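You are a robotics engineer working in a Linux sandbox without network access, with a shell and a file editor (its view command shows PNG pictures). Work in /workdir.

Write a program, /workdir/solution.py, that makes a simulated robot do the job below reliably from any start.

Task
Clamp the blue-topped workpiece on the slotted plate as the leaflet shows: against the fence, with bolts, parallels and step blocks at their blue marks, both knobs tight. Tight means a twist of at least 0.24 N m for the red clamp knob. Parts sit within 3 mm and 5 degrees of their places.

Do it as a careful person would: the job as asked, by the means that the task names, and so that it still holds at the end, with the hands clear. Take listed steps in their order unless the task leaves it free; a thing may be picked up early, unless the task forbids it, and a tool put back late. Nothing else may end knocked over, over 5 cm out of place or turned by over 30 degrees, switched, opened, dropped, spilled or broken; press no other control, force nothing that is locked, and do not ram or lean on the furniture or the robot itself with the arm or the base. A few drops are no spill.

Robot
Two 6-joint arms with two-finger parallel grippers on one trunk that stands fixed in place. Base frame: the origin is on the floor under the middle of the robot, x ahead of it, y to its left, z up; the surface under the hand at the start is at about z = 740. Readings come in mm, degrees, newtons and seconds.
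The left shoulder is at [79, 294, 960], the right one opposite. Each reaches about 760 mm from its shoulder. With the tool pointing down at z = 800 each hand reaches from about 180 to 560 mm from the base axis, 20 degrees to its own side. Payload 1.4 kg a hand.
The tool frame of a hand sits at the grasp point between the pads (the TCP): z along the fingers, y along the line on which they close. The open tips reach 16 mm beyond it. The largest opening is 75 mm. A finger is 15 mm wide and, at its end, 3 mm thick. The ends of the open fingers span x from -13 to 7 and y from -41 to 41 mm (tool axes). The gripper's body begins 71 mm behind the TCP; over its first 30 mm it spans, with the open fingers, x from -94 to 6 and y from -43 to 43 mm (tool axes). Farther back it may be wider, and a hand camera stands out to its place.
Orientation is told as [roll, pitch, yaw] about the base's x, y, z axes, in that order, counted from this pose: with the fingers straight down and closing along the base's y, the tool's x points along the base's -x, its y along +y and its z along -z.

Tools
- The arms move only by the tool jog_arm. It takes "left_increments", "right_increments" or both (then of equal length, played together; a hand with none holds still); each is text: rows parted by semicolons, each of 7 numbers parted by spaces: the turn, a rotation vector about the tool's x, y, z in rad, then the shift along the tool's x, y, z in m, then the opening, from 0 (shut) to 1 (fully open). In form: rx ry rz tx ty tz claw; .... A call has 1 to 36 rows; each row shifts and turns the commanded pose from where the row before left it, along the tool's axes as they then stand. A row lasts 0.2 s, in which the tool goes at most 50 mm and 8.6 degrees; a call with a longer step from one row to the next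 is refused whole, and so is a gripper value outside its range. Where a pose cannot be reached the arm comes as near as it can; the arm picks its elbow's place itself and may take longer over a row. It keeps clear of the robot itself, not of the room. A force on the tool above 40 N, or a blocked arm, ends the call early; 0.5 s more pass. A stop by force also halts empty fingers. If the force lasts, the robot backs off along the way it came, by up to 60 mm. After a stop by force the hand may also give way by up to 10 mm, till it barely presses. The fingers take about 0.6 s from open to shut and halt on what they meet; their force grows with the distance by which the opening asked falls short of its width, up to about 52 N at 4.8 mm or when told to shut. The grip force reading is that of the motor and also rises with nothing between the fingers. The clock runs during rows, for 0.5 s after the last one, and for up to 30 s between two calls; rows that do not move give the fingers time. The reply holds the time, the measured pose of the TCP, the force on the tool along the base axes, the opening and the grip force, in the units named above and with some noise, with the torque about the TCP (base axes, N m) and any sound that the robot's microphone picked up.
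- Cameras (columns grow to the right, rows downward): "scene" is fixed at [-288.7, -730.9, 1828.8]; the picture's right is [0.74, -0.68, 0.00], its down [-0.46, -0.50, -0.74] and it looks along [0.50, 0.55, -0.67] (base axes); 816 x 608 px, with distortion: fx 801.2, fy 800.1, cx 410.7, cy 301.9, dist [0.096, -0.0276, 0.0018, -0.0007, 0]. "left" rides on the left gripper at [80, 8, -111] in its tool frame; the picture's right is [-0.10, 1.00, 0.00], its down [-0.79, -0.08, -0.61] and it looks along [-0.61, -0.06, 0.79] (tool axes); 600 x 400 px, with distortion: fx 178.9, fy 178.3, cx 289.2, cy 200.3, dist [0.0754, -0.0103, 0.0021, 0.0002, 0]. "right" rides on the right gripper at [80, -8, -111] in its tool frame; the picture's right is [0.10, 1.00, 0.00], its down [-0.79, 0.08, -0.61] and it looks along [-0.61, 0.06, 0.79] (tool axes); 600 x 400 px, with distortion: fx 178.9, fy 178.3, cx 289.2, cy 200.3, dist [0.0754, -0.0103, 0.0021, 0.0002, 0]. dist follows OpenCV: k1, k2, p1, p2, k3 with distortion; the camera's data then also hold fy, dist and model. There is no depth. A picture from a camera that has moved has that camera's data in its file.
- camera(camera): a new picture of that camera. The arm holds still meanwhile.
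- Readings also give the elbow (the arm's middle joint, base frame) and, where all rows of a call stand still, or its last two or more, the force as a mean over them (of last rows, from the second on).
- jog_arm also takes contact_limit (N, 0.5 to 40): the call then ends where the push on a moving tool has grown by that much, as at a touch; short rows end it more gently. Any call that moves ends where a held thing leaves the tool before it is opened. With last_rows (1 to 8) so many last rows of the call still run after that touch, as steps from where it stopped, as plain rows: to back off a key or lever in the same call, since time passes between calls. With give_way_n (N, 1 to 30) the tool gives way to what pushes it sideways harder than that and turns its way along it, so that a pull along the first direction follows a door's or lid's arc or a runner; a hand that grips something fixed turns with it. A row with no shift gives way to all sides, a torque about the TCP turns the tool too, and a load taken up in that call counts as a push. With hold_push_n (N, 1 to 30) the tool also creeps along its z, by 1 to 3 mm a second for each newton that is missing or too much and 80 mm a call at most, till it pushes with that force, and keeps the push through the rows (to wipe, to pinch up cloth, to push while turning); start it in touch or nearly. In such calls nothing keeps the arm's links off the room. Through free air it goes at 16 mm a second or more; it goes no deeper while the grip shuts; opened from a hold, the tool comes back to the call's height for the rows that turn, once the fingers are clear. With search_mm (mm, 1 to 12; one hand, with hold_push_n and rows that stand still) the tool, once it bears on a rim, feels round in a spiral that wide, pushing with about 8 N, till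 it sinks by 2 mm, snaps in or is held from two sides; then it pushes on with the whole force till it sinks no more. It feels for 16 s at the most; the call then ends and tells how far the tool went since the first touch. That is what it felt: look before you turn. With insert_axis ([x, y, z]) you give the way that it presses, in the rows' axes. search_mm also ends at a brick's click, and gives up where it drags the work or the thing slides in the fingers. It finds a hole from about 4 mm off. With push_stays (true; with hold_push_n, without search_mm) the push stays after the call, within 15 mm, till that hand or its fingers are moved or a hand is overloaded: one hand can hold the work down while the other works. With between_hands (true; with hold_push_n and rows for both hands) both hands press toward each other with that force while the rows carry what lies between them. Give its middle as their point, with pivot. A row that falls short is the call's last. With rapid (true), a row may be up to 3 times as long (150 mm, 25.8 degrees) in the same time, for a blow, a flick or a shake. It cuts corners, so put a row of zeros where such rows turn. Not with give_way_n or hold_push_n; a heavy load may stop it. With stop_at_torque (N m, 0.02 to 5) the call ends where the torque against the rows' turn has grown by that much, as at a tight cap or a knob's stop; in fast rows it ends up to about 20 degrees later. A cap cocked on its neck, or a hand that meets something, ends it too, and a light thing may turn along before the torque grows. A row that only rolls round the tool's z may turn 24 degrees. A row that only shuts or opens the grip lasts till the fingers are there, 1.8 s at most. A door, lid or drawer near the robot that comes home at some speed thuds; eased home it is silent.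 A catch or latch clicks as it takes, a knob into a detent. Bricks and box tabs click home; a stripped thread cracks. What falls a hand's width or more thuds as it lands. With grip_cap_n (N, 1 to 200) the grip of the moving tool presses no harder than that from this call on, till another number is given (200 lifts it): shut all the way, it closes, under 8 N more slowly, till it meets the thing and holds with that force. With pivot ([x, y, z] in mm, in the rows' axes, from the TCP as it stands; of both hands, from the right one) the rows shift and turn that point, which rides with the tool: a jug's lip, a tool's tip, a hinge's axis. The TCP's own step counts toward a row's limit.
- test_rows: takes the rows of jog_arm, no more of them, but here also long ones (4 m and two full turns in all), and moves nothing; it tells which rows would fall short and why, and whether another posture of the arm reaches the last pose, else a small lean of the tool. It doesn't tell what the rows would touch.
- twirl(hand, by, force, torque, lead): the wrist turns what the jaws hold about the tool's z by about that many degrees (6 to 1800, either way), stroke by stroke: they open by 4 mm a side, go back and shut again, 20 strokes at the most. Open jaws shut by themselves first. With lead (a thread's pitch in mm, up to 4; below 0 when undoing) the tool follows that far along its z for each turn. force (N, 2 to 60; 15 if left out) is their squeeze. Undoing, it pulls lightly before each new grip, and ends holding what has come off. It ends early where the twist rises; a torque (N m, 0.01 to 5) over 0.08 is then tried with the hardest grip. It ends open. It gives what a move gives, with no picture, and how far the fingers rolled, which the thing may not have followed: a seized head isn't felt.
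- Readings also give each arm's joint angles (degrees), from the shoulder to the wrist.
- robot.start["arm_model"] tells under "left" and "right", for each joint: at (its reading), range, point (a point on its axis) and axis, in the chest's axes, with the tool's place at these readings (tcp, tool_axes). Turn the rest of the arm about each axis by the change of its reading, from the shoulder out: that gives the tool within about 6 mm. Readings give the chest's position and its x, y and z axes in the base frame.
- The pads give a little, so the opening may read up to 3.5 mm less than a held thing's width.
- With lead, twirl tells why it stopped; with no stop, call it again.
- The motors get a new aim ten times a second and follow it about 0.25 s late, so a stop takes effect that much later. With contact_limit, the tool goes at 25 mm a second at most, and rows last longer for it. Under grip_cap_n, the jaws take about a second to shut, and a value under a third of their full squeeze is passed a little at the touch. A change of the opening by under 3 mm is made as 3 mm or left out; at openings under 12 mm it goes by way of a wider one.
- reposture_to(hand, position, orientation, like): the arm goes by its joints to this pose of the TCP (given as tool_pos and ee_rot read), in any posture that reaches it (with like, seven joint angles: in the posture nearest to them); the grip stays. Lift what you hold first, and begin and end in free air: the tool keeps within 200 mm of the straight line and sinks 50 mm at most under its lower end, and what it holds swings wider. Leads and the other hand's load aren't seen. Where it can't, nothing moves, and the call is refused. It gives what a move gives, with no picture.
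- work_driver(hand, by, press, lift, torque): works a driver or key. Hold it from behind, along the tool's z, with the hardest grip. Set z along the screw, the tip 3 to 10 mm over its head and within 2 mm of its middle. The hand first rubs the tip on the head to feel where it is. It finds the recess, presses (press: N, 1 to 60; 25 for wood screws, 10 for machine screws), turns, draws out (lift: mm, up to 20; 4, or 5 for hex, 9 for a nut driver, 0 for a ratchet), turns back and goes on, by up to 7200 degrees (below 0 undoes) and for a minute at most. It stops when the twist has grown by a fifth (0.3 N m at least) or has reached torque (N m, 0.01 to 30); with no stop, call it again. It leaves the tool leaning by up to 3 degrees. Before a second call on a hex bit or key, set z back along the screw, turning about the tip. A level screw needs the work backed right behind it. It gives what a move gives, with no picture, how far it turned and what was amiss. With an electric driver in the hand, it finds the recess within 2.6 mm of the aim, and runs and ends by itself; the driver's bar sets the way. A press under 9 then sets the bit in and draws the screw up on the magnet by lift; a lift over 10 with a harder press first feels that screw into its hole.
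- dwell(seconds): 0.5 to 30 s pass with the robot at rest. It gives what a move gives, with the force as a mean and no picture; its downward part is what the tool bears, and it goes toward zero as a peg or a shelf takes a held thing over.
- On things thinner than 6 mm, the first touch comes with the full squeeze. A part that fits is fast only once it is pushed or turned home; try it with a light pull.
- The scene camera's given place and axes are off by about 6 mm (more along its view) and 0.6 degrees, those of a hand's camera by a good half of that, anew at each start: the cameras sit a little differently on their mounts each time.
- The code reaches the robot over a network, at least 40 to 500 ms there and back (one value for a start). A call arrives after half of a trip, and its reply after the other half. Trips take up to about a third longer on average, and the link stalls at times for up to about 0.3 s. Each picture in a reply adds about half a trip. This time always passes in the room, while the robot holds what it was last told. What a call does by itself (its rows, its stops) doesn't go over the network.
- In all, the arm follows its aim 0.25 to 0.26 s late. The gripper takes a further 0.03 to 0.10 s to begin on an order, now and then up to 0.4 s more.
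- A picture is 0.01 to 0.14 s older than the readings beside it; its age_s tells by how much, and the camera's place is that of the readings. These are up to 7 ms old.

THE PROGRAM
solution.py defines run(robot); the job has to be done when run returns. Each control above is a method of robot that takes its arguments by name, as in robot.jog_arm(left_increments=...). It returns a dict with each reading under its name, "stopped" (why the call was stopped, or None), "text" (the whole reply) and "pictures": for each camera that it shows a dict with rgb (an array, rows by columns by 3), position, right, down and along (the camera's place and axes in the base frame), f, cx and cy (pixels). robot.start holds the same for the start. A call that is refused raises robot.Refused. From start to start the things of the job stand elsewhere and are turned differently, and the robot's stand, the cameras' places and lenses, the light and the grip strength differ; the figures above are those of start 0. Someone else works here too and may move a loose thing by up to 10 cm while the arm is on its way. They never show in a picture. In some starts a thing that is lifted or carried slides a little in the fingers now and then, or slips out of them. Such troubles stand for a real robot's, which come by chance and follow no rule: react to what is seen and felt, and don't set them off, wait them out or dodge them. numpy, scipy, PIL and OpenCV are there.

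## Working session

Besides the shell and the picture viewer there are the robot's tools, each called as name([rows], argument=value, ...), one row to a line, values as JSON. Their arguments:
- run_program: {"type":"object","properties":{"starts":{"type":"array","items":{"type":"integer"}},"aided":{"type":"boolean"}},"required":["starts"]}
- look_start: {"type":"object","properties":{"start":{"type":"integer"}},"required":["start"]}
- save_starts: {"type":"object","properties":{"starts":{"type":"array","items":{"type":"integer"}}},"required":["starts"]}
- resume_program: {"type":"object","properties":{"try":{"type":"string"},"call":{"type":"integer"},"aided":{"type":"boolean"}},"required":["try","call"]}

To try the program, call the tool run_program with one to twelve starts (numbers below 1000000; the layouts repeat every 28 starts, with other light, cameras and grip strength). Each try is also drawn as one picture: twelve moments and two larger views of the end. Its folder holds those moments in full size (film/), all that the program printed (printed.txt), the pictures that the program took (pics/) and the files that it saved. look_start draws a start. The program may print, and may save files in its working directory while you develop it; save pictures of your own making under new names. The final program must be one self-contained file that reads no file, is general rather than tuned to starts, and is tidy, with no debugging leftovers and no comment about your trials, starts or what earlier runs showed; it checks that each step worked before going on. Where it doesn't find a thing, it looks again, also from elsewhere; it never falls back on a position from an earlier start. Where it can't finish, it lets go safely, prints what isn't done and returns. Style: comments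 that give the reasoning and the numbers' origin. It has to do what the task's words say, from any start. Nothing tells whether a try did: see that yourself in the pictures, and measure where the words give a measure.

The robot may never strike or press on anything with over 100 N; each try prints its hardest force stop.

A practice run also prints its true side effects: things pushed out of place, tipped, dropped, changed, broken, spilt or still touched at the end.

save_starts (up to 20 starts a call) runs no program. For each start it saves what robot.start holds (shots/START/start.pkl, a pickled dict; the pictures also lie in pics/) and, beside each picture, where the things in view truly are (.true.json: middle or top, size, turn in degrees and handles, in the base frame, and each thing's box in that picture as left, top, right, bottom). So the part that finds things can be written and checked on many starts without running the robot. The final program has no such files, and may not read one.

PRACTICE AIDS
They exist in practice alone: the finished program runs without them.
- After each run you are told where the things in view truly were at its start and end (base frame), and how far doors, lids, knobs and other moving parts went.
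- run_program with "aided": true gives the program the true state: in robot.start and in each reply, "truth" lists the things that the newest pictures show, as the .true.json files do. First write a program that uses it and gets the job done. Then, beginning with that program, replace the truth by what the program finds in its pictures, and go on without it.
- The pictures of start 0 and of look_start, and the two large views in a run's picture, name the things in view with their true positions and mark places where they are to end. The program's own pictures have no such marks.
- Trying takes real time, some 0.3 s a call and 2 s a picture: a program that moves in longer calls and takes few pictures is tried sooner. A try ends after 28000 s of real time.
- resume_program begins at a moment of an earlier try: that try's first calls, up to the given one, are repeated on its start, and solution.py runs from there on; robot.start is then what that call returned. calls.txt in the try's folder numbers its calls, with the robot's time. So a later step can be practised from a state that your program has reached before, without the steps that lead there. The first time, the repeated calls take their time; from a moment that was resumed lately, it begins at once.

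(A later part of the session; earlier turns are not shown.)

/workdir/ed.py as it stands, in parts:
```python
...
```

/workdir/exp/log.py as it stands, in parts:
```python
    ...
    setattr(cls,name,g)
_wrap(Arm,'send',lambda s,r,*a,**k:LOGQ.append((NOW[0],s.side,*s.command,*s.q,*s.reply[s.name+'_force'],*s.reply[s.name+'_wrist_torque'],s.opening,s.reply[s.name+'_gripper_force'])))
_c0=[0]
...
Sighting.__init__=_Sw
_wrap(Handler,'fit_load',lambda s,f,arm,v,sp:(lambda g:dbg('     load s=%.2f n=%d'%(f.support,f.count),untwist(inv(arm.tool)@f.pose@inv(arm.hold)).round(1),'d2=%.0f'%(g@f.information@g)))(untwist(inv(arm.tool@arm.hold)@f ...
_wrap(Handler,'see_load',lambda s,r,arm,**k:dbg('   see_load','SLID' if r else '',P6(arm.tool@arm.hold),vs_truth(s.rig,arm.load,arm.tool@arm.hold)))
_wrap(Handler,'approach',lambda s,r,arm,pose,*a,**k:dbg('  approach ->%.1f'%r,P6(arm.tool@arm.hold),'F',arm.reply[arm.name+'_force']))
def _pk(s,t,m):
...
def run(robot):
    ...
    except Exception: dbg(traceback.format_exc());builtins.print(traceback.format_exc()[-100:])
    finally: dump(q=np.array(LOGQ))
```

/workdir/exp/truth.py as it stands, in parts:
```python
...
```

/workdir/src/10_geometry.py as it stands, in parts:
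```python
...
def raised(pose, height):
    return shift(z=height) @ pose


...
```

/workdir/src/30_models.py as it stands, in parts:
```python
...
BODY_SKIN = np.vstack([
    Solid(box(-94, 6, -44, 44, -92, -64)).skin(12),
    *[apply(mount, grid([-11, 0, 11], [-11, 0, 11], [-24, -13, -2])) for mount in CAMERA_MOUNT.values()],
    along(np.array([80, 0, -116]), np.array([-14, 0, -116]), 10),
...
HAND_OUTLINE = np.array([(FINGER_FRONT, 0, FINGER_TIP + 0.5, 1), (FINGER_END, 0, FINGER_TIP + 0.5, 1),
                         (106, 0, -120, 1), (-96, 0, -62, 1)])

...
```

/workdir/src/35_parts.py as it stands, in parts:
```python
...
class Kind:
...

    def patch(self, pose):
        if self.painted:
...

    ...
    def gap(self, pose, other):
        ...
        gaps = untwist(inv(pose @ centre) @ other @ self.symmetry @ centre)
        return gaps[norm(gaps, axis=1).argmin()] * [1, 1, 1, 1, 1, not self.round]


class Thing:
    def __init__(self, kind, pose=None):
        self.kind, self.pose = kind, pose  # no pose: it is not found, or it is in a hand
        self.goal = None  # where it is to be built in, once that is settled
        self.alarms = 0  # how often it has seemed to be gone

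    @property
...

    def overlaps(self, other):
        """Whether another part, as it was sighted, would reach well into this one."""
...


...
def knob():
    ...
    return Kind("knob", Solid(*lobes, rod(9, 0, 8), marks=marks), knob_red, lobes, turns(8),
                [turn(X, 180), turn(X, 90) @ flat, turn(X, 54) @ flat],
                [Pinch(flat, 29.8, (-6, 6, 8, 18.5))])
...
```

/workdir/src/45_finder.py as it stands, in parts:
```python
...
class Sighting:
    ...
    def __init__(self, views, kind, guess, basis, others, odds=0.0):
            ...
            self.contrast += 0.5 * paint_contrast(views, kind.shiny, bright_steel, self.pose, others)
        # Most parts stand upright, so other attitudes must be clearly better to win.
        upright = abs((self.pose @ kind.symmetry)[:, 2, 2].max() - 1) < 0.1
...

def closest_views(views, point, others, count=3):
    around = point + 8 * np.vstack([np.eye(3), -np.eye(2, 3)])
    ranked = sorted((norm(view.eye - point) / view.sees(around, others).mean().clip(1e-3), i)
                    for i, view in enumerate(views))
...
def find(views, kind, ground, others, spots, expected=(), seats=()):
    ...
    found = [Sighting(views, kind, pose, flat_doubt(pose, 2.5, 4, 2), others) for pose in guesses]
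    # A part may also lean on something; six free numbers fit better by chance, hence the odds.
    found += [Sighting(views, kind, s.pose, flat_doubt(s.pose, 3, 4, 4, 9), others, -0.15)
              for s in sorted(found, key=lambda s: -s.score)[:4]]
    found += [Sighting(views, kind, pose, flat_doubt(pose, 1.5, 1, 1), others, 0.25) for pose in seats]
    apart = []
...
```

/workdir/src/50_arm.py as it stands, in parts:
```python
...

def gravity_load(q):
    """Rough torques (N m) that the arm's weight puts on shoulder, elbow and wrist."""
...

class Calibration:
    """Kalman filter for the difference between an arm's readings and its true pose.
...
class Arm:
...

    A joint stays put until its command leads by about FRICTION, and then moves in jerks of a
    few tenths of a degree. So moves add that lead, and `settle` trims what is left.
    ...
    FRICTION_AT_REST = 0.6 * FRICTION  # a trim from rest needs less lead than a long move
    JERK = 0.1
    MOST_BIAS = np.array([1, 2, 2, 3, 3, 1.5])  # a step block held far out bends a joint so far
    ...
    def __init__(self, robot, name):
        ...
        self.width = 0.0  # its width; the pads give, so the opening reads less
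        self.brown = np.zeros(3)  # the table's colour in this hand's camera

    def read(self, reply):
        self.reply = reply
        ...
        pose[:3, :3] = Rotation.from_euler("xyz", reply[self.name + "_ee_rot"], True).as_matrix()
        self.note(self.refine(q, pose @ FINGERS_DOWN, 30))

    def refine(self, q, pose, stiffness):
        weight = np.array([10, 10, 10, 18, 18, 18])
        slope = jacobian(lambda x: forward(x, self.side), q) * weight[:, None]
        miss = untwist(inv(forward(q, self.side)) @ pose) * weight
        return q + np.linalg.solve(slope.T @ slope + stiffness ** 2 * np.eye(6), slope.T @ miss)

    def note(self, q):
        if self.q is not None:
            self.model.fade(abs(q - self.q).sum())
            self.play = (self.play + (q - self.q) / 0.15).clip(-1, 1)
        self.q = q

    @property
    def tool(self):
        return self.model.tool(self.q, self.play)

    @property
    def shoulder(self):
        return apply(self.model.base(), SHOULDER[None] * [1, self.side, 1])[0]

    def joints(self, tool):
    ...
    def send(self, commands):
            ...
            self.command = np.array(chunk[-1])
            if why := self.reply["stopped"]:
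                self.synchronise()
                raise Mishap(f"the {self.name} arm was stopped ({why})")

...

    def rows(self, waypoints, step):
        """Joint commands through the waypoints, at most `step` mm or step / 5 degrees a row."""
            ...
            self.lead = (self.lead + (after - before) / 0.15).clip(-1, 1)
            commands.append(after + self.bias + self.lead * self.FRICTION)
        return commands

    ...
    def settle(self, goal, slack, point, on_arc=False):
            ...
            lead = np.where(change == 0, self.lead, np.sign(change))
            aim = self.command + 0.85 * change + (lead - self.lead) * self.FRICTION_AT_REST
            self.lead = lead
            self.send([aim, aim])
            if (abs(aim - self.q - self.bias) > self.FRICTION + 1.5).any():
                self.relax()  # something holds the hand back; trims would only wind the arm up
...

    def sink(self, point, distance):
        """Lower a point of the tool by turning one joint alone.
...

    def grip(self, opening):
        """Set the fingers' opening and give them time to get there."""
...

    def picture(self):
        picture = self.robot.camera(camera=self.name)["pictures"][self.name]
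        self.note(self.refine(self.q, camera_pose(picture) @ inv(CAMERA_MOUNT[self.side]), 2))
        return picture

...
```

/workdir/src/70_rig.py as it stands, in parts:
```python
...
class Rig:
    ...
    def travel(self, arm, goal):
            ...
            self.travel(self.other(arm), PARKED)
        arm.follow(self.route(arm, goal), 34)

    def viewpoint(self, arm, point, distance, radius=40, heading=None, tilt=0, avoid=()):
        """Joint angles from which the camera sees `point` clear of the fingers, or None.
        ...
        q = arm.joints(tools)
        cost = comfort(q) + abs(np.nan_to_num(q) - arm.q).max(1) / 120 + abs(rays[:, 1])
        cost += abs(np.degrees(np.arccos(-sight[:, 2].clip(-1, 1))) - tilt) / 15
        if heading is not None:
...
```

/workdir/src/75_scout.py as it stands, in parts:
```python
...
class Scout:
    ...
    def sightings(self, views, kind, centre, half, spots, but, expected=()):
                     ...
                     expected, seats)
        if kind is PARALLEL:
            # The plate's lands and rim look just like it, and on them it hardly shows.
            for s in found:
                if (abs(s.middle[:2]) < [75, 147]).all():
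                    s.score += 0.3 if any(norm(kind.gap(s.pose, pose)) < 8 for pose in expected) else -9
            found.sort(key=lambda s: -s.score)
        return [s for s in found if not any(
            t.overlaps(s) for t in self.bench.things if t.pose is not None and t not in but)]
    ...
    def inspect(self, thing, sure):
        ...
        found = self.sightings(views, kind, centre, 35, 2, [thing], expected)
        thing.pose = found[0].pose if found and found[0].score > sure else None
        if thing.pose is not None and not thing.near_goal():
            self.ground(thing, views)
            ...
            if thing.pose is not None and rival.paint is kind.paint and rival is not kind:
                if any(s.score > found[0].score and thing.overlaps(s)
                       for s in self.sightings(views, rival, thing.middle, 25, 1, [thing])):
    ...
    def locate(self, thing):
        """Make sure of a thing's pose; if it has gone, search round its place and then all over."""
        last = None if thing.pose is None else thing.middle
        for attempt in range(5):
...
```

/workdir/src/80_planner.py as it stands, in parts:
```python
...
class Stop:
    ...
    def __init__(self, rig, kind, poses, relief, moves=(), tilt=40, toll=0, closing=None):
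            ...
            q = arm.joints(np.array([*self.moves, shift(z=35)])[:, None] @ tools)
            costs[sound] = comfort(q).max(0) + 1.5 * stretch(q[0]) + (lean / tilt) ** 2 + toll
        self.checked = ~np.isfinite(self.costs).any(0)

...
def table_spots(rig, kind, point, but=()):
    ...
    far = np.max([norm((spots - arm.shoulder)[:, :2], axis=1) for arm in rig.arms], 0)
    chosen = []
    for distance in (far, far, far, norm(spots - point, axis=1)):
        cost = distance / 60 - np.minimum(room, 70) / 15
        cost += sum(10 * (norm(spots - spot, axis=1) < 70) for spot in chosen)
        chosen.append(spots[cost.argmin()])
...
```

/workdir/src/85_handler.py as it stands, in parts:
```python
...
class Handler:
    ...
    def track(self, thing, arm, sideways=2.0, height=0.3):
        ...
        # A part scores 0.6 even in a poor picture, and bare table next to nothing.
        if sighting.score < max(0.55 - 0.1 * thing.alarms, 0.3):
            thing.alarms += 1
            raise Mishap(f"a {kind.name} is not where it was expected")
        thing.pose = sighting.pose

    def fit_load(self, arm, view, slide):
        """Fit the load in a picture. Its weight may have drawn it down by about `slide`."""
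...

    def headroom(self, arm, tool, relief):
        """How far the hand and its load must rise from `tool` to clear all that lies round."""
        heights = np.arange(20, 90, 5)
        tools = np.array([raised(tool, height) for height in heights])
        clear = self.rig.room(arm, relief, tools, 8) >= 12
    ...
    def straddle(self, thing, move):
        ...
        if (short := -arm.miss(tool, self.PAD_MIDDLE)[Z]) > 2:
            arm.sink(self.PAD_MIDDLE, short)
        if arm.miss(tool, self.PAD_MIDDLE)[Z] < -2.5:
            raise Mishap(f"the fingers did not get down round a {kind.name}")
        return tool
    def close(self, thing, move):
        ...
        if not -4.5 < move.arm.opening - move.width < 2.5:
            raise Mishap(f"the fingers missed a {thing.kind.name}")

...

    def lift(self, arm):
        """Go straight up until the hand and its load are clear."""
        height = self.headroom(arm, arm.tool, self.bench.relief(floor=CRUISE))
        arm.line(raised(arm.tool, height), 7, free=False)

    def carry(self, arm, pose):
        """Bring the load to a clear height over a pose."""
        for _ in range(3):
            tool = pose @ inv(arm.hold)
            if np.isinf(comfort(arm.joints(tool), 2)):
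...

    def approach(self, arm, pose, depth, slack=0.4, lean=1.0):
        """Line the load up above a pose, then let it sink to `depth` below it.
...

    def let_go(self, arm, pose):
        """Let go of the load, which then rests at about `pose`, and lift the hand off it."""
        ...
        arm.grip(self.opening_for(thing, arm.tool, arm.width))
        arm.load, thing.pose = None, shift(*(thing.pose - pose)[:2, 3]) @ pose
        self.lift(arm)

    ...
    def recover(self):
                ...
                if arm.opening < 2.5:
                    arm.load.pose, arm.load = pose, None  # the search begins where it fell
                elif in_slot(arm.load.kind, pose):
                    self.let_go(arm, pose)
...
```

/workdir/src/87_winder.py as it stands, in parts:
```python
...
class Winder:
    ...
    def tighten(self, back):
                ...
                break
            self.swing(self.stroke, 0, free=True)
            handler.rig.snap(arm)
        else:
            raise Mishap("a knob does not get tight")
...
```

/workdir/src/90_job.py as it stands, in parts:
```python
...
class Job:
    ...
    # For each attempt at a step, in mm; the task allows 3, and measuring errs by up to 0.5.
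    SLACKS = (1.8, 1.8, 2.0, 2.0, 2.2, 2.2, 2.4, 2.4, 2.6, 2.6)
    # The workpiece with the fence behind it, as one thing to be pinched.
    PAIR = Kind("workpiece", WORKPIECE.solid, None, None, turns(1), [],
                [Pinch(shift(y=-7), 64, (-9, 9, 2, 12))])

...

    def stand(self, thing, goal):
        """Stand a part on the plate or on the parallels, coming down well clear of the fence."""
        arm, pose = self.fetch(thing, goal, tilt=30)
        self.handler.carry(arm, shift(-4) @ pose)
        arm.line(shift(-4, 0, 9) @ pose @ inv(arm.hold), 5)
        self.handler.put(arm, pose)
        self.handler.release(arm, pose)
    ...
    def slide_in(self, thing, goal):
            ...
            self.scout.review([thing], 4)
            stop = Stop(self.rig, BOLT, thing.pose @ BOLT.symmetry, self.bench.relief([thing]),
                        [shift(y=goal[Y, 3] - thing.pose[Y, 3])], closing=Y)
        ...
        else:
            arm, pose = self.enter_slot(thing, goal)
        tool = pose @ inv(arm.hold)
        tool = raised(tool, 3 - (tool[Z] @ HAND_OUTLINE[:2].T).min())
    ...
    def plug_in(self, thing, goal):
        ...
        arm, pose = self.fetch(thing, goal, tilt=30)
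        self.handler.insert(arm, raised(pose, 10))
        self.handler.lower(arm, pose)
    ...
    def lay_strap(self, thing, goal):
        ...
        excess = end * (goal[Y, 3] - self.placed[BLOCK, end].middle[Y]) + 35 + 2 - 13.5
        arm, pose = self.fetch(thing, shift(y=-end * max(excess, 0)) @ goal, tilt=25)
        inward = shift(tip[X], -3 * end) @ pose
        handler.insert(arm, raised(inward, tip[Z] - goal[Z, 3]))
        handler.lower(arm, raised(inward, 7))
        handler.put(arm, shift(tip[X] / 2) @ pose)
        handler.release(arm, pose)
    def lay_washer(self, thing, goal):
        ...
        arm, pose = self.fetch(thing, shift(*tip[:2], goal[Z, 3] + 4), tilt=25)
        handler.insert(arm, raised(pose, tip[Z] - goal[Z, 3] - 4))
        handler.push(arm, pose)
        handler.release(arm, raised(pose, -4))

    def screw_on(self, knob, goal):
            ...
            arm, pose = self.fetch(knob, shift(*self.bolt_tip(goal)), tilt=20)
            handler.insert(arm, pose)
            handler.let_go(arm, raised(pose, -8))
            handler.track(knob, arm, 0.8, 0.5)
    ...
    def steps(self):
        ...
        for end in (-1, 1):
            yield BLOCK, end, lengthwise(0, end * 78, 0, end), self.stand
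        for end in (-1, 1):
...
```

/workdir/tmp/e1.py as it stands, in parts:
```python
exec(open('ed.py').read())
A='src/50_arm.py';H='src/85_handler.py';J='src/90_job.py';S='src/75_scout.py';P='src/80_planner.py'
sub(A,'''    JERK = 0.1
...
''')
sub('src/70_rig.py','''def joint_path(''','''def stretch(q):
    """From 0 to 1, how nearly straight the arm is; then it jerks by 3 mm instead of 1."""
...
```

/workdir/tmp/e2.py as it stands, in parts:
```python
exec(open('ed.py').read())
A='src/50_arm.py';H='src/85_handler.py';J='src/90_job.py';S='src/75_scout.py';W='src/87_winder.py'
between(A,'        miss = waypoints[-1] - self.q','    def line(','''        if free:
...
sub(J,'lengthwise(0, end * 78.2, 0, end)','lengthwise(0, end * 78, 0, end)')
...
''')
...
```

```bash
cd /workdir; cp -r src tmp/src_027; python - <<'E'
from ed import *
f='src/50_arm.py'
between(f,'    A joint stays put until its command leads','    JERK = 0.1','''    A joint stays put until its command leads by its `friction`, and then moves in jerks of a
    few tenths of a degree. So moves add that lead, and `settle` trims what is left.
    """

    FROM_REST = np.array([0.9, 1.1, 0.9, 0.8, 0.75, 0.7])  # the share of it that a trim needs
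''')
sub(f,'''        self.brown = np.zeros(3)  # the table's colour in this hand's camera
''','''        self.brown = np.zeros(3)  # the table's colour in this hand's camera
        self.failures = []  # the joint angles at which something has gone wrong
''')
between(f,'        self.note(self.refine(q, pose @ FINGERS_DOWN, 30))','    @property\n    def tool','''        weight = np.array([10, 10, 10, 18, 18, 18])
        slope = jacobian(lambda x: forward(x, self.side), q) * weight[:, None]
        miss = untwist(inv(forward(q, self.side)) @ pose @ FINGERS_DOWN) * weight
        q = q + np.linalg.solve(slope.T @ slope + 30 ** 2 * np.eye(6), slope.T @ miss)
        if self.q is not None:
            self.model.fade(abs(q - self.q).sum())
            self.play = (self.play + (q - self.q) / 0.15).clip(-1, 1)
        self.q = q

    def fail(self, message):
        """A mishap that the present posture may be to blame for."""
        self.failures.append(self.q)
        return Mishap(message)

    def distrust(self, q):
        """A cost for postures like those that have failed before."""
        return sum(2.5 * np.exp(-(abs(np.nan_to_num(q) - bad).max(-1) / 15) ** 2) for bad in self.failures)

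''')
sub(f,'''def gravity_load(q):''','''def gravity_load(q):''')
sub(f,'''class Calibration:''','''def friction(q):
    """By how many degrees each joint trails its command; most of all the loaded shoulder."""
    return np.array([0.2, 0.35 + 0.045 * abs(gravity_load(q)[0]), 0.4, 0.28, 0.43, 0.37])


class Calibration:''')
between(f,'''            if why := self.reply["stopped"]:''','    def rows(self','''            if why := self.reply["stopped"] or "out of reach" in self.reply["text"] and "out of reach":
                raise self.halt(f"the {self.name} arm was stopped ({why})")

    def synchronise(self):
        """Tell the robot its commanded pose outright; as a sum of rows it creeps by millimetres."""
        pose = forward(self.command, self.side)
        angles = Rotation.from_matrix((pose @ FINGERS_DOWN)[:3, :3]).as_euler("xyz", True)
        with contextlib.suppress(self.robot.Refused):
            self.read(self.robot.reposture_to(
                hand=self.name, position=pose[:3, 3].tolist(), orientation=angles.tolist(),
                like=np.insert(self.command, 2, 0).tolist()))

    def halt(self, message):
        """After a move that ended early, start afresh from where the arm is."""
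        self.command, self.lead, self.bias = self.q.copy(), np.zeros(6), np.zeros(6)
        self.synchronise()
        return self.fail(message)

''')
sub(f,"self.lead * self.FRICTION)\n        return commands","self.lead * friction(after))\n        return commands")
sub(f,'''                self.synchronise()
                raise Mishap(f"the {self.name} arm fell short of its aim")''','''                raise self.halt(f"the {self.name} arm fell short of its aim")''')
sub(f,"(lead - self.lead) * self.FRICTION_AT_REST","(lead - self.lead) * self.FROM_REST * friction(self.q)")
sub(f,"> self.FRICTION + 1.5)","> friction(self.q) + 1.5)")
between(f,'    def sink(self','    def grip(self','''    def sink(self, point, distance, spare):
        """Lower a point of the tool by `distance` at least, aiming `spare` further; or raise it.

        Only one joint turns. The way is a little aslant, but the other joints, eased of their
        lead, stay stuck, so no jerk leads off it. If it ends short, some more lead tells a touch
        from a stuck joint.
        """
        def height():
            return self.tool[Z] @ np.r_[point, 1]

        joint, way, level = self.SHOULDER_LIFT, np.sign(distance + spare), height() - distance
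        per_mm = -1 / self.slope(point, self.q)[Z, joint]
        aim = self.command - self.lead * self.FROM_REST * friction(self.q)
        aim[joint] = (self.q + self.bias + way * friction(self.q))[joint] + per_mm * (distance + spare)
        self.lead = way * np.eye(6)[joint]
        self.send([*np.linspace(self.command, aim, int(abs(distance + spare) / 2) + 3)[1:], aim])
        for _ in range(2):
            if way * (height() - level) > 0:
                self.send([self.command + 0.3 * self.lead] * 2)

''')
between(f,'    def picture(self)',None,'''    def picture(self):
        self.read(self.robot.camera(camera=self.name))
        return self.reply["pictures"][self.name]
''')

f='src/70_rig.py'
sub(f,'''        arm.follow(self.route(arm, goal), 34)
''','''        arm.follow(self.route(arm, goal), 34)
        arm.synchronise()
''')
sub(f,'''        cost = comfort(q) + abs(np.nan_to_num(q) - arm.q).max(1) / 120 + abs(rays[:, 1])
''','''        cost = comfort(q) + arm.distrust(q) + abs(np.nan_to_num(q) - arm.q).max(1) / 120 + abs(rays[:, 1])
''')
f='src/80_planner.py'
sub(f,'''            costs[sound] = comfort(q).max(0) + 1.5 * stretch(q[0]) + (lean / tilt) ** 2 + toll
''','''            costs[sound] = (comfort(q).max(0) + 1.5 * stretch(q[0]) + arm.distrust(q[0])
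                            + (lean / tilt) ** 2 + toll)
''')
sub(f,'''    chosen = []
    for distance in (far, far, far, norm(spots - point, axis=1)):
        cost = distance / 60 - np.minimum(room, 70) / 15
''','''    cramped = ramp(spots[:, X] - rig.arms[0].shoulder[X], 230, 170)  # the wrist would meet the trunk
    chosen = []
    for distance in (far, far, far, norm(spots - point, axis=1)):
        cost = distance / 60 - np.minimum(room, 70) / 15 + 2.5 * cramped
''')
f='src/30_models.py'
sub(f,'''    Solid(box(-94, 6, -44, 44, -92, -64)).skin(12),
''','''    Solid(box(-94, 6, -44, 44, -92, -64)).skin(12), grid([-94, -80], np.linspace(-44, 44, 9), [-51]),
''')
sub(f,"(-96, 0, -62, 1)])","(-96, 0, -50, 1)])")
sub('src/35_parts.py',"turn(X, 54) @ flat","turn(X, 49) @ flat")
E
grep -n "camera_pose\|FRICTION\|\.note(\|\.refine(" src/*.py exp/log.py; python - <<'E'
from dev import *
for a in (45,49,54):
    r=KNOB.set_down(turn(X,a)@turn(Z,22.5));P=apply(r,KNOB.solid.corners);print(a,np.sort(P[:,2])[:6].round(2),P[np.argsort(P[:,2])[:4]].round(1).tolist(),KNOB.middle(r))
E
```

```text
45 [0.   0.16 0.46 0.92 1.39 1.39] [[0.7, 0.7, 0.0], [-2.1, 0.9, 0.2], [3.4, 1.2, 0.5], [-4.7, 1.6, 0.9]] [ 0.    0.   13.42]
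49 [0.   0.17 0.5  0.69 0.69 0.86] [[0.7, 1.7, 0.0], [-2.1, 1.8, 0.2], [3.4, 2.1, 0.5], [5.6, -8.3, 0.7]] [ 0.    0.   13.33]
54 [0.   0.   0.18 0.18 0.18 0.36] [[-5.6, -7.2, 0.0], [5.6, -7.2, 0.0], [3.7, -7.1, 0.2], [-3.7, -7.1, 0.2]] [ 0.    0.   13.32]
```

```bash
cd /workdir; python - <<'E'
from ed import *
f='src/50_arm.py'
between(f,'''            if why := self.reply["stopped"] or''','    def synchronise','''            if self.reply["stopped"] or "out of reach" in self.reply["text"]:
                raise self.halt(f"the {self.name} arm was stopped ({self.reply['stopped'] or 'out of reach'})")

''')
f='src/85_handler.py'
between(f,'    def fit_load','    def headroom','''    def fit_load(self, arm, view, slide, sideways):
        """Fit the load in a picture. Its weight may have drawn it down by about `slide`."""
        down = np.r_[-arm.tool[Z, :3] * [1, 0, 1], 0, 0, 0]
        spread = np.c_[np.diag([sideways, 0.4, 0.5, 1, 1 + slide / 4, 1.5]), slide * down]
        pad = shift(*self.PAD_MIDDLE)
        basis = jacobian(lambda x: pad @ twist(spread @ x) @ inv(pad) @ arm.hold, np.zeros(7))
        return Fit([view], arm.load.kind.solid, arm.tool @ arm.hold, basis, self.bench.solids())

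    def see_load(self, arm, fresh=False):
        """Check how the load sits in the fingers; returns whether it has slid.

        One picture tells little about depth, so a hold that still fits is left as it is.
        """
        view, kind = self.rig.snap(arm), arm.load.kind
        fit, loose = self.fit_load(arm, view, 0, 0.7), self.fit_load(arm, view, 3, 2 if fresh else 0.7)
        if loose.support * loose.count > 1.12 * fit.support * fit.count + 4:
            fit = loose
        if fit.support < self.HELD:
            raise Mishap(f"a {kind.name} does not sit in the fingers as it should")
        gap = untwist(inv(arm.tool @ arm.hold) @ fit.pose)
        slid = gap @ fit.information @ gap > 25
        if fresh or slid:
            arm.hold = inv(arm.tool) @ fit.pose
        return slid

    def feel_load(self, arm, pose, doubt):
        """The load bears on what would carry it at `pose`. With its height known to within
        `doubt`, one picture tells its place, and so the hold, much better."""
        kind, view = arm.load.kind, self.rig.snap(arm)
        guess = arm.tool @ arm.hold
        ray = kind.middle(guess) - view.eye
        error = kind.solid.lowest(pose) - kind.solid.lowest(guess)
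        guess = shift(*ray / ray[Z] * (error - np.clip(error, -doubt, doubt))) @ guess
        fit = Fit([view], kind.solid, guess, flat_doubt(guess, 1.5, 1, 0.15, 0.4), self.bench.solids())
        if fit.support > self.HELD:
            arm.hold = inv(arm.tool) @ fit.pose

''')
sub(f,'''            arm.sink(self.PAD_MIDDLE, short)
        if arm.miss(tool, self.PAD_MIDDLE)[Z] < -2.5:
            raise Mishap(f"the fingers''','''            arm.sink(self.PAD_MIDDLE, short - 2, 2)
        if arm.miss(tool, self.PAD_MIDDLE)[Z] < -2.5:
            raise arm.fail(f"the fingers''')
sub(f,'''            raise Mishap(f"the fingers missed a {thing.kind.name}")''','''            raise move.arm.fail(f"the fingers missed a {thing.kind.name}")''')
between(f,'    def lift(self','    def carry','''    def lift(self, arm):
        """Go up until the hand and its load are clear: straight, if the arm can."""
        height = self.headroom(arm, arm.tool, self.bench.relief(floor=CRUISE))
        if joint_room(arm.joints(raised(arm.tool, np.linspace(0, height, 6)))).min() > 0.5:
            arm.line(raised(arm.tool, height), 7, free=False)
        else:
            arm.sink(self.PAD_MIDDLE, -height, 0)

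''')
between(f,'    def approach(self','    def let_go','''    def height(self, arm, pose):
        """How far the load is above a pose."""
        return (arm.tool @ arm.hold - pose)[Z, 3]

    def approach(self, arm, pose, least, most, slack=0.4, lean=1.0):
        """Line the load up above a pose, then let it sink to between `least` and `most` below it.

        A plain move ends up to 3 mm off, so it aims higher than the trims, which must not let
        the load touch either.
        """
        arm.line(arm.up_the_arc(pose @ inv(arm.hold), arm.hold[:3, 3], 6), 6)
        if (height := self.height(arm, pose)) < 2.5:
            arm.sink(arm.hold[:3, 3], height - 2.5, -2)
        for leeway in (1, 1.4, 1.8):
            self.see_load(arm)
            point, tool = arm.hold[:3, 3], pose @ inv(arm.hold)
            hover, sideways = arm.up_the_arc(tool, point, 4.3), leeway * slack
            if arm.settle(hover, [sideways, sideways, 2.2, lean, lean, leeway], point, on_arc=True):
                break
        arm.sink(point, self.height(arm, pose) + least, most - least)

    def push(self, arm, pose):
        """Press the load straight towards a pose; returns by how much it stays short.

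        The arm is so soft that 10 mm make only 2 N sideways and 5 N downward.
        """
        tool = pose @ inv(arm.hold)
        arm.line(tool, 3, free=False)
        return arm.miss(tool, arm.hold[:3, 3])[:3]

    def insert(self, arm, mouth, depth):
        """Lower the load by `depth` into its hole or onto its bolt, which it meets at `mouth`."""
        self.carry(arm, mouth)
        sight = unit(arm.tool @ arm.model.mount()[:, 2] * [1, 1, 0, 0])[:3]
        for offset in np.array(self.OFFSETS) @ [sight, np.cross([0, 0, 1], sight)]:
            pose = shift(*offset) @ mouth
            self.approach(arm, pose, 1.5, 3.5)
            # Sinking on aslant would jam it; now that it is guided, a straight push will do.
            self.push(arm, raised(pose, -8))
            if self.height(arm, pose) < -2:
                self.push(arm, raised(pose, -depth - 4))
                if self.height(arm, pose) < -0.6 * depth:
                    return
            self.feel_load(arm, mouth, 1)
        raise arm.fail(f"a {arm.load.kind.name} would not go in")

    def lower(self, arm, pose):
        """Press the load lightly down to a pose, and check that it has got there."""
        for press in (3, 7):
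            self.push(arm, raised(pose, -press))
            if self.height(arm, pose) < 3:
                return
        raise arm.fail(f"a {arm.load.kind.name} does not go all the way down")

    def touch_down(self, arm, pose, slack):
        """Stand the load, which is above it, on a flat support; returns how far off it lands."""
        self.approach(arm, pose, -1, 4, slack, 1.8)
        if self.height(arm, pose) > 4.5:  # all it might meet is 9 mm high or more
            raise arm.fail(f"a {arm.load.kind.name} met something before it was down")
        self.feel_load(arm, pose, 0)
        return norm((arm.tool @ arm.hold - pose)[:2, 3])

    def put(self, arm, pose):
        """Stand the load at a pose, lifting it again as long as it lands too far off."""
        for allowed in (0.9, 1.1, 1.3, 1.5):
            if self.touch_down(arm, pose, 0.5) < allowed:
                return

''')
f='src/10_geometry.py'
sub(f,'''    return shift(z=height) @ pose
''','''    """The pose moved up; an array of heights gives an array of poses."""
    return pose + np.multiply.outer(height, shift(z=1) - np.eye(4))
''')
f='src/85_handler.py'
sub(f,"tools = np.array([raised(tool, height) for height in heights])","tools = raised(tool, heights)")
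f='src/87_winder.py'
sub(f,'''            self.swing(self.stroke, 0, free=True)
            handler.rig.snap(arm)''','''            self.swing(self.stroke, 0, free=True)
            arm.synchronise()
            handler.rig.snap(arm)''')
f='src/90_job.py'
sub(f,"self.handler.insert(arm, raised(pose, 10))","self.handler.insert(arm, raised(pose, 10), 10)")
sub(f,"handler.insert(arm, raised(inward, tip[Z] - goal[Z, 3]))","handler.insert(arm, raised(inward, tip[Z] - goal[Z, 3]), 12)")
sub(f,'''        handler.insert(arm, raised(pose, tip[Z] - goal[Z, 3] - 4))
        handler.push(arm, pose)
''','''        handler.insert(arm, raised(pose, tip[Z] - goal[Z, 3] - 4), 11)
''')
sub(f,"            handler.insert(arm, pose)\n","            handler.insert(arm, pose, 8)\n")
E
grep -n "raised(" src/*.py | cut -c1-170 | head -50
```

```text
src/10_geometry.py:48:def raised(pose, height):
src/75_scout.py:110:            pose = raised(thing.pose, gaps[abs(gaps).argmin()])
src/85_handler.py:76:        tools = raised(tool, heights)
src/85_handler.py:96:        self.rig.travel(arm, arm.joints(raised(tool, height)))
src/85_handler.py:101:        arm.line(raised(thing.pose @ grasp, above), 8)
src/85_handler.py:105:        arm.settle(raised(tool, above), [sideways, sideways, 3, 1.5, 1.5, 1.5], self.PAD_MIDDLE)
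src/85_handler.py:106:        arm.line(raised(tool, 1), 5, free=False)
src/85_handler.py:131:        if joint_room(arm.joints(raised(arm.tool, np.linspace(0, height, 6)))).min() > 0.5:
src/85_handler.py:132:            arm.line(raised(arm.tool, height), 7, free=False)
src/85_handler.py:142:            self.rig.travel(arm, arm.joints(raised(tool, self.headroom(arm, tool, self.bench.relief()))))
src/85_handler.py:186:            self.push(arm, raised(pose, -8))
src/85_handler.py:188:                self.push(arm, raised(pose, -depth - 4))
src/85_handler.py:197:            self.push(arm, raised(pose, -press))
src/85_handler.py:262:        room = np.array([relief.hand_room(raised(tools[best], gap), arm.opening + 6) for gap in gaps])
src/85_handler.py:265:        tool = raised(tools[best[choice]], lowest[choice])
src/85_handler.py:266:        self.rig.travel(arm, arm.joints(raised(tool, self.headroom(arm, tool, relief))))
src/85_handler.py:268:        arm.line(raised(tool, -1), 5, free=False)
src/87_winder.py:22:        seated = raised(goal, 1.5) @ turn(Z, heading_of(knob.pose))
src/90_job.py:73:        tool = raised(tool, 3 - (tool[Z] @ HAND_OUTLINE[:2].T).min())
src/90_job.py:97:        self.handler.insert(arm, raised(pose, 10), 10)
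src/90_job.py:128:        handler.insert(arm, raised(inward, tip[Z] - goal[Z, 3]), 12)
src/90_job.py:129:        handler.lower(arm, raised(inward, 7))
src/90_job.py:137:        handler.insert(arm, raised(pose, tip[Z] - goal[Z, 3] - 4), 11)
src/90_job.py:138:        handler.release(arm, raised(pose, -4))
src/90_job.py:146:            handler.let_go(arm, raised(pose, -8))
```

```bash
cd /workdir; python - <<'E'
from ed import *
f='src/35_parts.py'
sub(f,'''    def patch(self, pose):''','''    def rest_of(self, pose):
        """The number of the stable attitude that a pose is within 8 degrees of; None if it leans."""
        alike = [((rest @ self.symmetry)[:, Z, :3] @ pose[Z, :3]).max() > 0.99 for rest in self.rests]
        return alike.index(True) if any(alike) else None

    def patch(self, pose):''')
sub(f,'''        self.alarms = 0  # how often it has seemed to be gone
''','''        self.left_at = None  # its pose when it last left the fingers
        self.not_at = []  # the poses at which it has been missed
''')
f='src/45_finder.py'
between(f,'''        # Most parts stand upright''','\n\ndef closest_views','''        # Most parts stand upright, so other attitudes must be clearly better to win; most of all
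        # leaning ones, whose six free numbers fit better by chance.
        odds -= {0: 0, None: 0.23}.get(kind.rest_of(self.pose), 0.08)
        self.score = self.contrast + self.fit.support + odds
''')
between(f,'''    # A part may also lean on something''','''    found += [Sighting(views, kind, pose, flat_doubt(pose, 1.5, 1, 1)''','''    for pose in [s.pose for s in sorted(found, key=lambda s: -s.score)[:4]]:
        # Next to something else, a part may also lean.
        if any(solid.distance(apply(inv(place) @ pose, kind.skin)).min() < 6 for solid, place in others):
            leaning = Sighting(views, kind, pose, flat_doubt(pose, 3, 4, 4, 9), others)
            found += [leaning] * (kind.rest_of(leaning.pose) is None)
        # A knob's silhouette hardly tells which way its lobes point.
        if kind is KNOB and abs(pose[Z, Z]) > 0.99:
            found += [Sighting(views, kind, turned, flat_doubt(turned, 2.5, 4, 2), others)
                      for turned in pose @ turn(Z, [-15, 15])]
''')
f='src/75_scout.py'
sub(f,'''        if kind is PARALLEL:
            # The plate's lands and rim look just like it, and on them it hardly shows.
            for s in found:
                if (abs(s.middle[:2]) < [75, 147]).all():
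                    s.score += 0.3 if any(norm(kind.gap(s.pose, pose)) < 8 for pose in expected) else -9
            found.sort(key=lambda s: -s.score)
''','''        missed = [pose for thing in but if thing.kind is kind for pose in thing.not_at]
        for s in found:
            s.score -= 0.2 * max(kind.matches(s.pose, missed) - 1, 0)
            # The plate's lands and rim look just like a parallel, and on them it hardly shows.
            if kind is PARALLEL and (abs(s.middle[:2]) < [75, 147]).all():
                s.score += 0.3 if kind.matches(s.pose, expected) else -9
        found.sort(key=lambda s: -s.score)
''')
between(f,'''        thing.pose = found[0].pose if found and found[0].score > sure''','''        if thing.pose is not None and not thing.near_goal():''','''        # Its own shadow can score as well as a black part, so where it is expected comes first.
        best = max((s for s in found if s.score > sure), default=None,
                   key=lambda s: s.score + 0.4 * kind.matches(s.pose, expected[:1]))
        thing.pose = best and best.pose
''')
sub(f,"if any(s.score > found[0].score and thing.overlaps(s)","if any(s.score > best.score and thing.overlaps(s)")
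between(f,'''        last = None if thing.pose is None''',None,'''        last = thing.left_at if thing.left_at is not None else thing.pose
        centre = None if last is None else thing.kind.middle(last)
        for attempt in range(6):
            if attempt == 1 and thing.left_at is not None:
                thing.pose = thing.left_at
            elif attempt in (2, 3) and last is not None:
                views = self.views_of(centre * [1, 1, 0] + [0, 0, TABLE], 120 + 50 * attempt, 90, 3)
                self.assign(views, [thing], self.LIKELY, centre, 150)
            elif attempt > 1:
                views = [view for arm in self.rig.arms for view in self.tour(arm, attempt)]
                self.assign(views, [thing], self.LIKELY)
            if thing.pose is not None:
                self.inspect(thing, self.SURE - 0.035 * attempt)
            if thing.pose is not None:
                return
        raise Mishap(f"a {thing.kind.name} was not found")
''')
f='src/35_parts.py'
sub(f,'''not self.round]
''','''not self.round]

    def matches(self, pose, others):
        """How many of the other poses are much the same as `pose`."""
        return sum(norm(self.gap(pose, other)) < 8 for other in others)
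''')
f='src/85_handler.py'
sub(f,'''        if sighting.score < max(0.55 - 0.1 * thing.alarms, 0.3):
            thing.alarms += 1
''','''        if sighting.contrast + sighting.fit.support < max(0.55 - 0.1 * len(thing.not_at), 0.3):
            thing.not_at.append(thing.pose)
''')
sub(f,'''        arm.load, thing.pose = None, shift(*(thing.pose - pose)[:2, 3]) @ pose
''','''        arm.load = None
        thing.pose = thing.left_at = shift(*(thing.pose - pose)[:2, 3]) @ pose
''')
sub(f,'''                    arm.load.pose, arm.load = pose, None  # the search begins where it fell
''','''                    arm.load.pose = arm.load.left_at = pose  # the search begins where it fell
                    arm.load = None
''')
f='src/90_job.py'
sub(f,'''    def stand(self, thing, goal):
        """Stand a part on the plate or on the parallels, coming down well clear of the fence."""
        arm, pose = self.fetch(thing, goal, tilt=30)
        self.handler.carry(arm, shift(-4) @ pose)
        arm.line(shift(-4, 0, 9) @ pose @ inv(arm.hold), 5)
''','''    def take_in_place(self, thing, goal, **wishes):
        """Grip a part that has only to be shifted; returns the same as `fetch`."""
        kind = thing.kind
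        stop = Stop(self.rig, kind, thing.pose @ kind.symmetry, self.bench.relief([thing]),
                    [shift(*kind.middle(goal) - thing.middle)], **wishes)
        move = Move(stop, stop).feasible()
        self.handler.grasp(thing, move)
        return move.arm, nearest(goal @ kind.symmetry, move.start)

    def stand(self, thing, goal):
        """Stand a part on the plate or on the parallels, coming down well clear of the fence."""
        if thing.nearly_placed():
            arm, pose = self.take_in_place(thing, goal, tilt=30)
        else:
            arm, pose = self.fetch(thing, goal, tilt=30)
            self.handler.carry(arm, shift(-4) @ pose)
            arm.line(shift(-4, 0, 9) @ pose @ inv(arm.hold), 5)
''')
between(f,'''            stop = Stop(self.rig, BOLT, thing.pose @ BOLT.symmetry''','''        else:
            arm, pose = self.enter_slot''','''            arm, pose = self.take_in_place(thing, goal, closing=Y)
''')
between(f,'''        arm, pose = self.fetch(thing, shift(y=-end''','''        handler.put(arm, shift(tip[X] / 2)''','''        goal = shift(y=-end * max(excess, 0)) @ goal
        if thing.nearly_placed():
            arm, pose = self.take_in_place(thing, goal, tilt=25)
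        else:
            arm, pose = self.fetch(thing, goal, tilt=25)
            inward = shift(tip[X], -3 * end) @ pose
            handler.insert(arm, raised(inward, tip[Z] - goal[Z, 3]), 12)
            handler.lower(arm, raised(inward, 7))
''')
f='src/35_parts.py'
sub(f,'''    def overlaps(self, other):''','''    def nearly_placed(self):
        """Whether it stands on the right support, the right way round, and just needs shifting."""
        return self.near_goal() and self.error() < 8 and abs(self.middle - self.kind.middle(self.goal))[Z] < 2.5

    def overlaps(self, other):''')
E
sed -n '/def is_done/,/def inspect/p' src/90_job.py
```

```text
    def is_done(self, thing, slack):
        """Whether a thing that was let go in a mishap has come to rest in its place anyway."""
        if thing.kind in (WORKPIECE, KNOB) or not thing.near_goal():
            return False  # these two take more than placing
        self.scout.locate(thing)
        return thing.error() < slack

    def do(self, kind, end, goal, skill):
        """Carry out one step, and again after a mishap, each time with a little more slack."""
        free = [t for t in self.bench.things if t.kind is kind and t not in self.placed.values()]
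        thing = min(free, key=lambda t: np.inf if t.pose is None else norm(t.middle - goal[:3, 3]))
        thing.goal = goal
        for attempt, slack in enumerate(self.SLACKS):
            try:
                if attempt:
                    self.handler.recover()
                if not (attempt and self.is_done(thing, slack)):
                    skill(thing, goal)
                if thing.error() > 1.2:
                    self.scout.review([thing])
                if thing.error() > slack + 1.5 * (kind is WASHER):  # it will follow its bolt
                    raise Mishap(f"a {kind.name} is {thing.error():.1f} mm off its place")
                self.placed[kind, end] = thing
                return
            except Mishap as mishap:
                print(f"Mishap: {mishap}.")
        raise Mishap(f"a {kind.name} could not be put in its place")

    def inspect(self):
```

```bash
cd /workdir; sed -i 's/left_at/last_known/g' src/*.py; python - <<'E'
from ed import *
sub('src/35_parts.py',"# its pose when it last left the fingers","# its pose when the fingers were last at it")
sub('src/85_handler.py','''        thing.pose = sighting.pose
''','''        thing.pose = thing.last_known = sighting.pose
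''')
f='src/90_job.py'
sub(f,"max(excess, 0)","np.clip(excess, 0, 1)")
sub(f,"lengthwise(0, end * 78, 0, end)","lengthwise(0, end * 78.2, 0, end)")
sub(f,'''    SLACKS = (1.8, 1.8, 2.0, 2.0, 2.2, 2.2, 2.4, 2.4, 2.6, 2.6)
''','''    SLACKS = (1.8, 1.8, 2.0, 2.0, 2.2, 2.2, 2.4, 2.4, 2.6, 2.6)
    # A washer will follow its bolt. A block is aimed 0.7 mm outward, to leave its strap room.
    EXTRA_SLACK = {WASHER: 1.5, BLOCK: -0.4}
''')
sub(f,"if thing.error() > slack + 1.5 * (kind is WASHER):  # it will follow its bolt","if thing.error() > slack:")
sub(f,"for attempt, slack in enumerate(self.SLACKS):","for attempt, slack in enumerate(np.add(self.SLACKS, self.EXTRA_SLACK.get(kind, 0))):")
sub(f,"if thing.error() > 1.2:","if thing.error() > 1:")
f='exp/log.py'
sub(f,"_wrap(Handler,'fit_load',lambda s,f,arm,v,sp:","_wrap(Handler,'fit_load',lambda s,f,arm,v,*sp:")
sub(f,"_wrap(Handler,'approach',lambda s,r,arm,pose,*a,**k:dbg('  approach ->%.1f'%r,","_wrap(Handler,'feel_load',lambda s,r,arm,pose,*a,**k:dbg('  feel_load',P6(arm.tool@arm.hold),vs_truth(s.rig,arm.load,arm.tool@arm.hold)))\n_wrap(Handler,'approach',lambda s,r,arm,pose,*a,**k:dbg('  approach ->%.1f'%s.height(arm,pose),")
sub(f,"s.opening,s.reply[s.name+'_gripper_force'])))","s.opening,s.reply[s.name+'_gripper_force'],*s.bias,*s.lead)))\nSYNC=[]\n_wrap(Arm,'synchronise',lambda s,r:SYNC.append((NOW[0],s.side,*s.command,*s._q0,*s.q)),lambda s:setattr(s,'_q0',s.q))")
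sub(f,"finally: dump(q=np.array(LOGQ))","finally: dump(q=np.array(LOGQ),sync=np.array(SYNC))")
E
python build.py exp/truth.py exp/log.py; cat t_asg.py | head -30; cat t_insp.py | head -30
```

```text
from t_insp import *
for run in sys.argv[1:]:
  L,get=runviews(run);o=plate_origin(L['snaps'][-1]['base']);T=true_things(L['truth'],o)
  txt=open(f'runs/{run}/dbg.txt').read()
  n0=int(re.search(r'sightings bolt \[\d+, \d+, (\d+)\]',txt).group(1))
  views=[get(s['n']) for s in L['snaps'] if s['n']<=n0 and s['brown'].any()]
  b=bench_at(L['snaps'][-1]);sc=Scout(types.SimpleNamespace(bench=b))
  for t in b.things: t.pose=None
  S0=Scout.sightings
  def sw(self,views,kind,*a):
    S=S0(self,views,kind,*a)
    if kind in(): print('   ',kind.name,' | '.join('%.2f %s'%(s.score,s.middle.round()) for s in S[:4]))
    return S
  Scout.sightings=sw
  t0=time.time();sc.assign(views,b.missing(BOLT),.9);sc.assign(views,b.missing(),1.1);sc.assign(views,b.missing(),.65);Scout.sightings=S0
  print(run,'%.0fs'%(time.time()-t0),[(t.kind.name[:4],None if t.pose is None else int(min(norm(u.middle-t.middle) for u in T if u.kind is t.kind))) for t in b.things])
  b.chart(views);im=np.zeros(b.litter.shape+(3,),'u1');im[b.litter]=(0,0,255);cv2.imwrite(f'tmp/lit_{run[-2:]}.png',cv2.resize(im[::-1,::-1],None,fx=2,fy=2,interpolation=0))
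  pickle.dump(dict(litter=b.litter,things=[(t.kind.name,t.pose) for t in b.things],fixtures=L['snaps'][-1]['fixtures']),open(f'tmp/bench_{run}.pkl','wb'))
from dev import *
import re,types
exec(open('/workdir/exp/truth.py').read())
def bench_at(s):
    b=Bench()
    for t,(n,p) in zip(b.things,s['things']): t.pose=p
    for n,k in(('board',BOARD),('leaflet',LEAFLET)):
        if s['fixtures'][n] is not None: b.fixtures[k]=s['fixtures'][n]
    return b
if __name__=='__main__':
 for run in sys.argv[1:]:
  L,get=runviews(run);o=plate_origin(L['snaps'][-1]['base']);T=true_things(L['truth'],o)
  txt=open(f'runs/{run}/dbg.txt').read();last=None
  def rep(s):
    t=min((t for t in T if t.kind is s.kind),key=lambda t:norm(t.middle-s.middle));e=s.kind.gap(t.pose,s.pose)
    return '%.2f(%.2f+%.2f)'%(s.score,s.contrast,s.fit.support)+('[%.0f %.0f%s]'%(norm(t.middle-s.middle),norm(e[3:]),' T%d'%t.tilt if t.tilt else '') if norm(t.middle-s.middle)<20 else 'X(%d,%d)'%tuple(s.middle[:2]))
  n0=int(re.search(r'sightings bolt \[\d+, \d+, (\d+)\]',txt).group(1))
  views=[get(s['n']) for s in L['snaps'] if s['n']<=n0 and s['brown'].any()]
  b=bench_at(L['snaps'][-1]);sc=Scout(types.SimpleNamespace(bench=b))
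  for k in Bench.PARTS:
    t0=time.time();S=sc.sightings(views,k,np.zeros(3),500,6,b.things);print(run[4:],'%-10s %.1fs'%(k.name,time.time()-t0),' | '.join(rep(s) for s in S[:Bench.PARTS[k]+1]))
  for m in re.finditer(r'sightings ([a-z ]+) \[(\d+), (\d+)\].*\n  inspect.*?\(([-\d.]+) ([-\d.]+)',txt):
    k=KIND[m.group(1)];vs=[get(int(m.group(i))) for i in(2,3)];b=bench_at(vs[0].info);sc=Scout(types.SimpleNamespace(bench=b))
    t=min((t for t in b.things if t.kind is k and t.pose is not None),key=lambda t:norm(t.pose[:2,3]-[float(m.group(4)),float(m.group(5))]))
    S=sc.sightings(vs,k,t.middle,35,2,[t],[t.pose]);print('    close',k.name,' | '.join(rep(s) for s in S[:2]))
```

```bash
cd /workdir; cat > t_close.py <<'E'
# redo every close inspection of the runs with the present finder; print the poor ones
from t_insp import *
n=0;sc_all={}
for run in sys.argv[1:]:
  L,get=runviews(run);txt=open(f'runs/{run}/dbg.txt').read();S={s['n']:s for s in L['snaps']}
  for m in re.finditer(r'sightings ([a-z ]+) \[(\d+), (\d+)\].*\n(?:   sightings.*\n)*  inspect ([a-z ]+) \(([-\d.]+) ([-\d.]+)',txt):
    if m.group(1)!=m.group(4): continue
    k=KIND[m.group(1)];vs=[get(int(m.group(i))) for i in(2,3)];b=bench_at(vs[0].info);b.begun=True;sc=Scout(types.SimpleNamespace(bench=b))
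    t=min((t for t in b.things if t.kind is k and t.pose is not None),key=lambda t:norm(t.pose[:2,3]-[float(m.group(5)),float(m.group(6))]))
    sc.views_of=lambda *a:vs;t0=time.time();sc.inspect(t,.9);n+=1
    T=[u for u in true_things(vs[1].info['truth'],plate_origin(vs[1].info['base'])) if u.kind is k]
    if not T: continue
    if t.pose is None: print(run,m.group(2),k.name,'NONE');continue
    u=min(T,key=lambda u:norm(u.middle-t.middle));tilt=np.degrees(np.arccos((t.pose@k.symmetry)[:,2,2].clip(-1,1)))
    if norm(u.middle-t.middle)>2.8 or abs(tilt-u.tilt).min()>2.5: print(run,m.group(2),k.name,(t.middle-u.middle).round(1),'tilt',tilt.min().round(),u.tilt)
print(n)
E
export OMP_NUM_THREADS=1; (python t_close.py 027_start3 027_start19 027_start20 026_start9 026_start18 > tmp/a.txt 2>&1 &) ; time python t_close.py 027_start24 027_start25 026_start12 026_start16 026_start23 2>&1 | tail -20; sleep 5; cat tmp/a.txt
```

```text
027_start24 274 knob [ 0.3 -0.5  0.3] tilt 54.0 49
027_start25 70 fence [8.7 2.6 4.1] tilt 113.0 68
027_start25 332 washer NONE
027_start25 365 washer [ 0.3 -0.7  0.8] tilt 4.0 0
027_start25 369 washer [ 0.  -1.1  0.8] tilt 4.0 0
026_start16 137 parallel [0.1 1.3 0.6] tilt 6.0 0
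026_start16 327 knob [-1.5  1.3 -2. ] tilt 0.0 13
132
027_start19 200 parallel [ 6.3  0.2 -0.1] tilt 0.0 0
027_start19 202 parallel [ 4.4  0.3 -0. ] tilt 0.0 0
026_start9 66 fence [-2.8  3.9  4. ] tilt 0.0 13
026_start18 178 strap [ 3.7  1.2 -3.7] tilt 0.0 0
115
real	2m51.398s
user	2m35.280s
sys	0m0.745s
```

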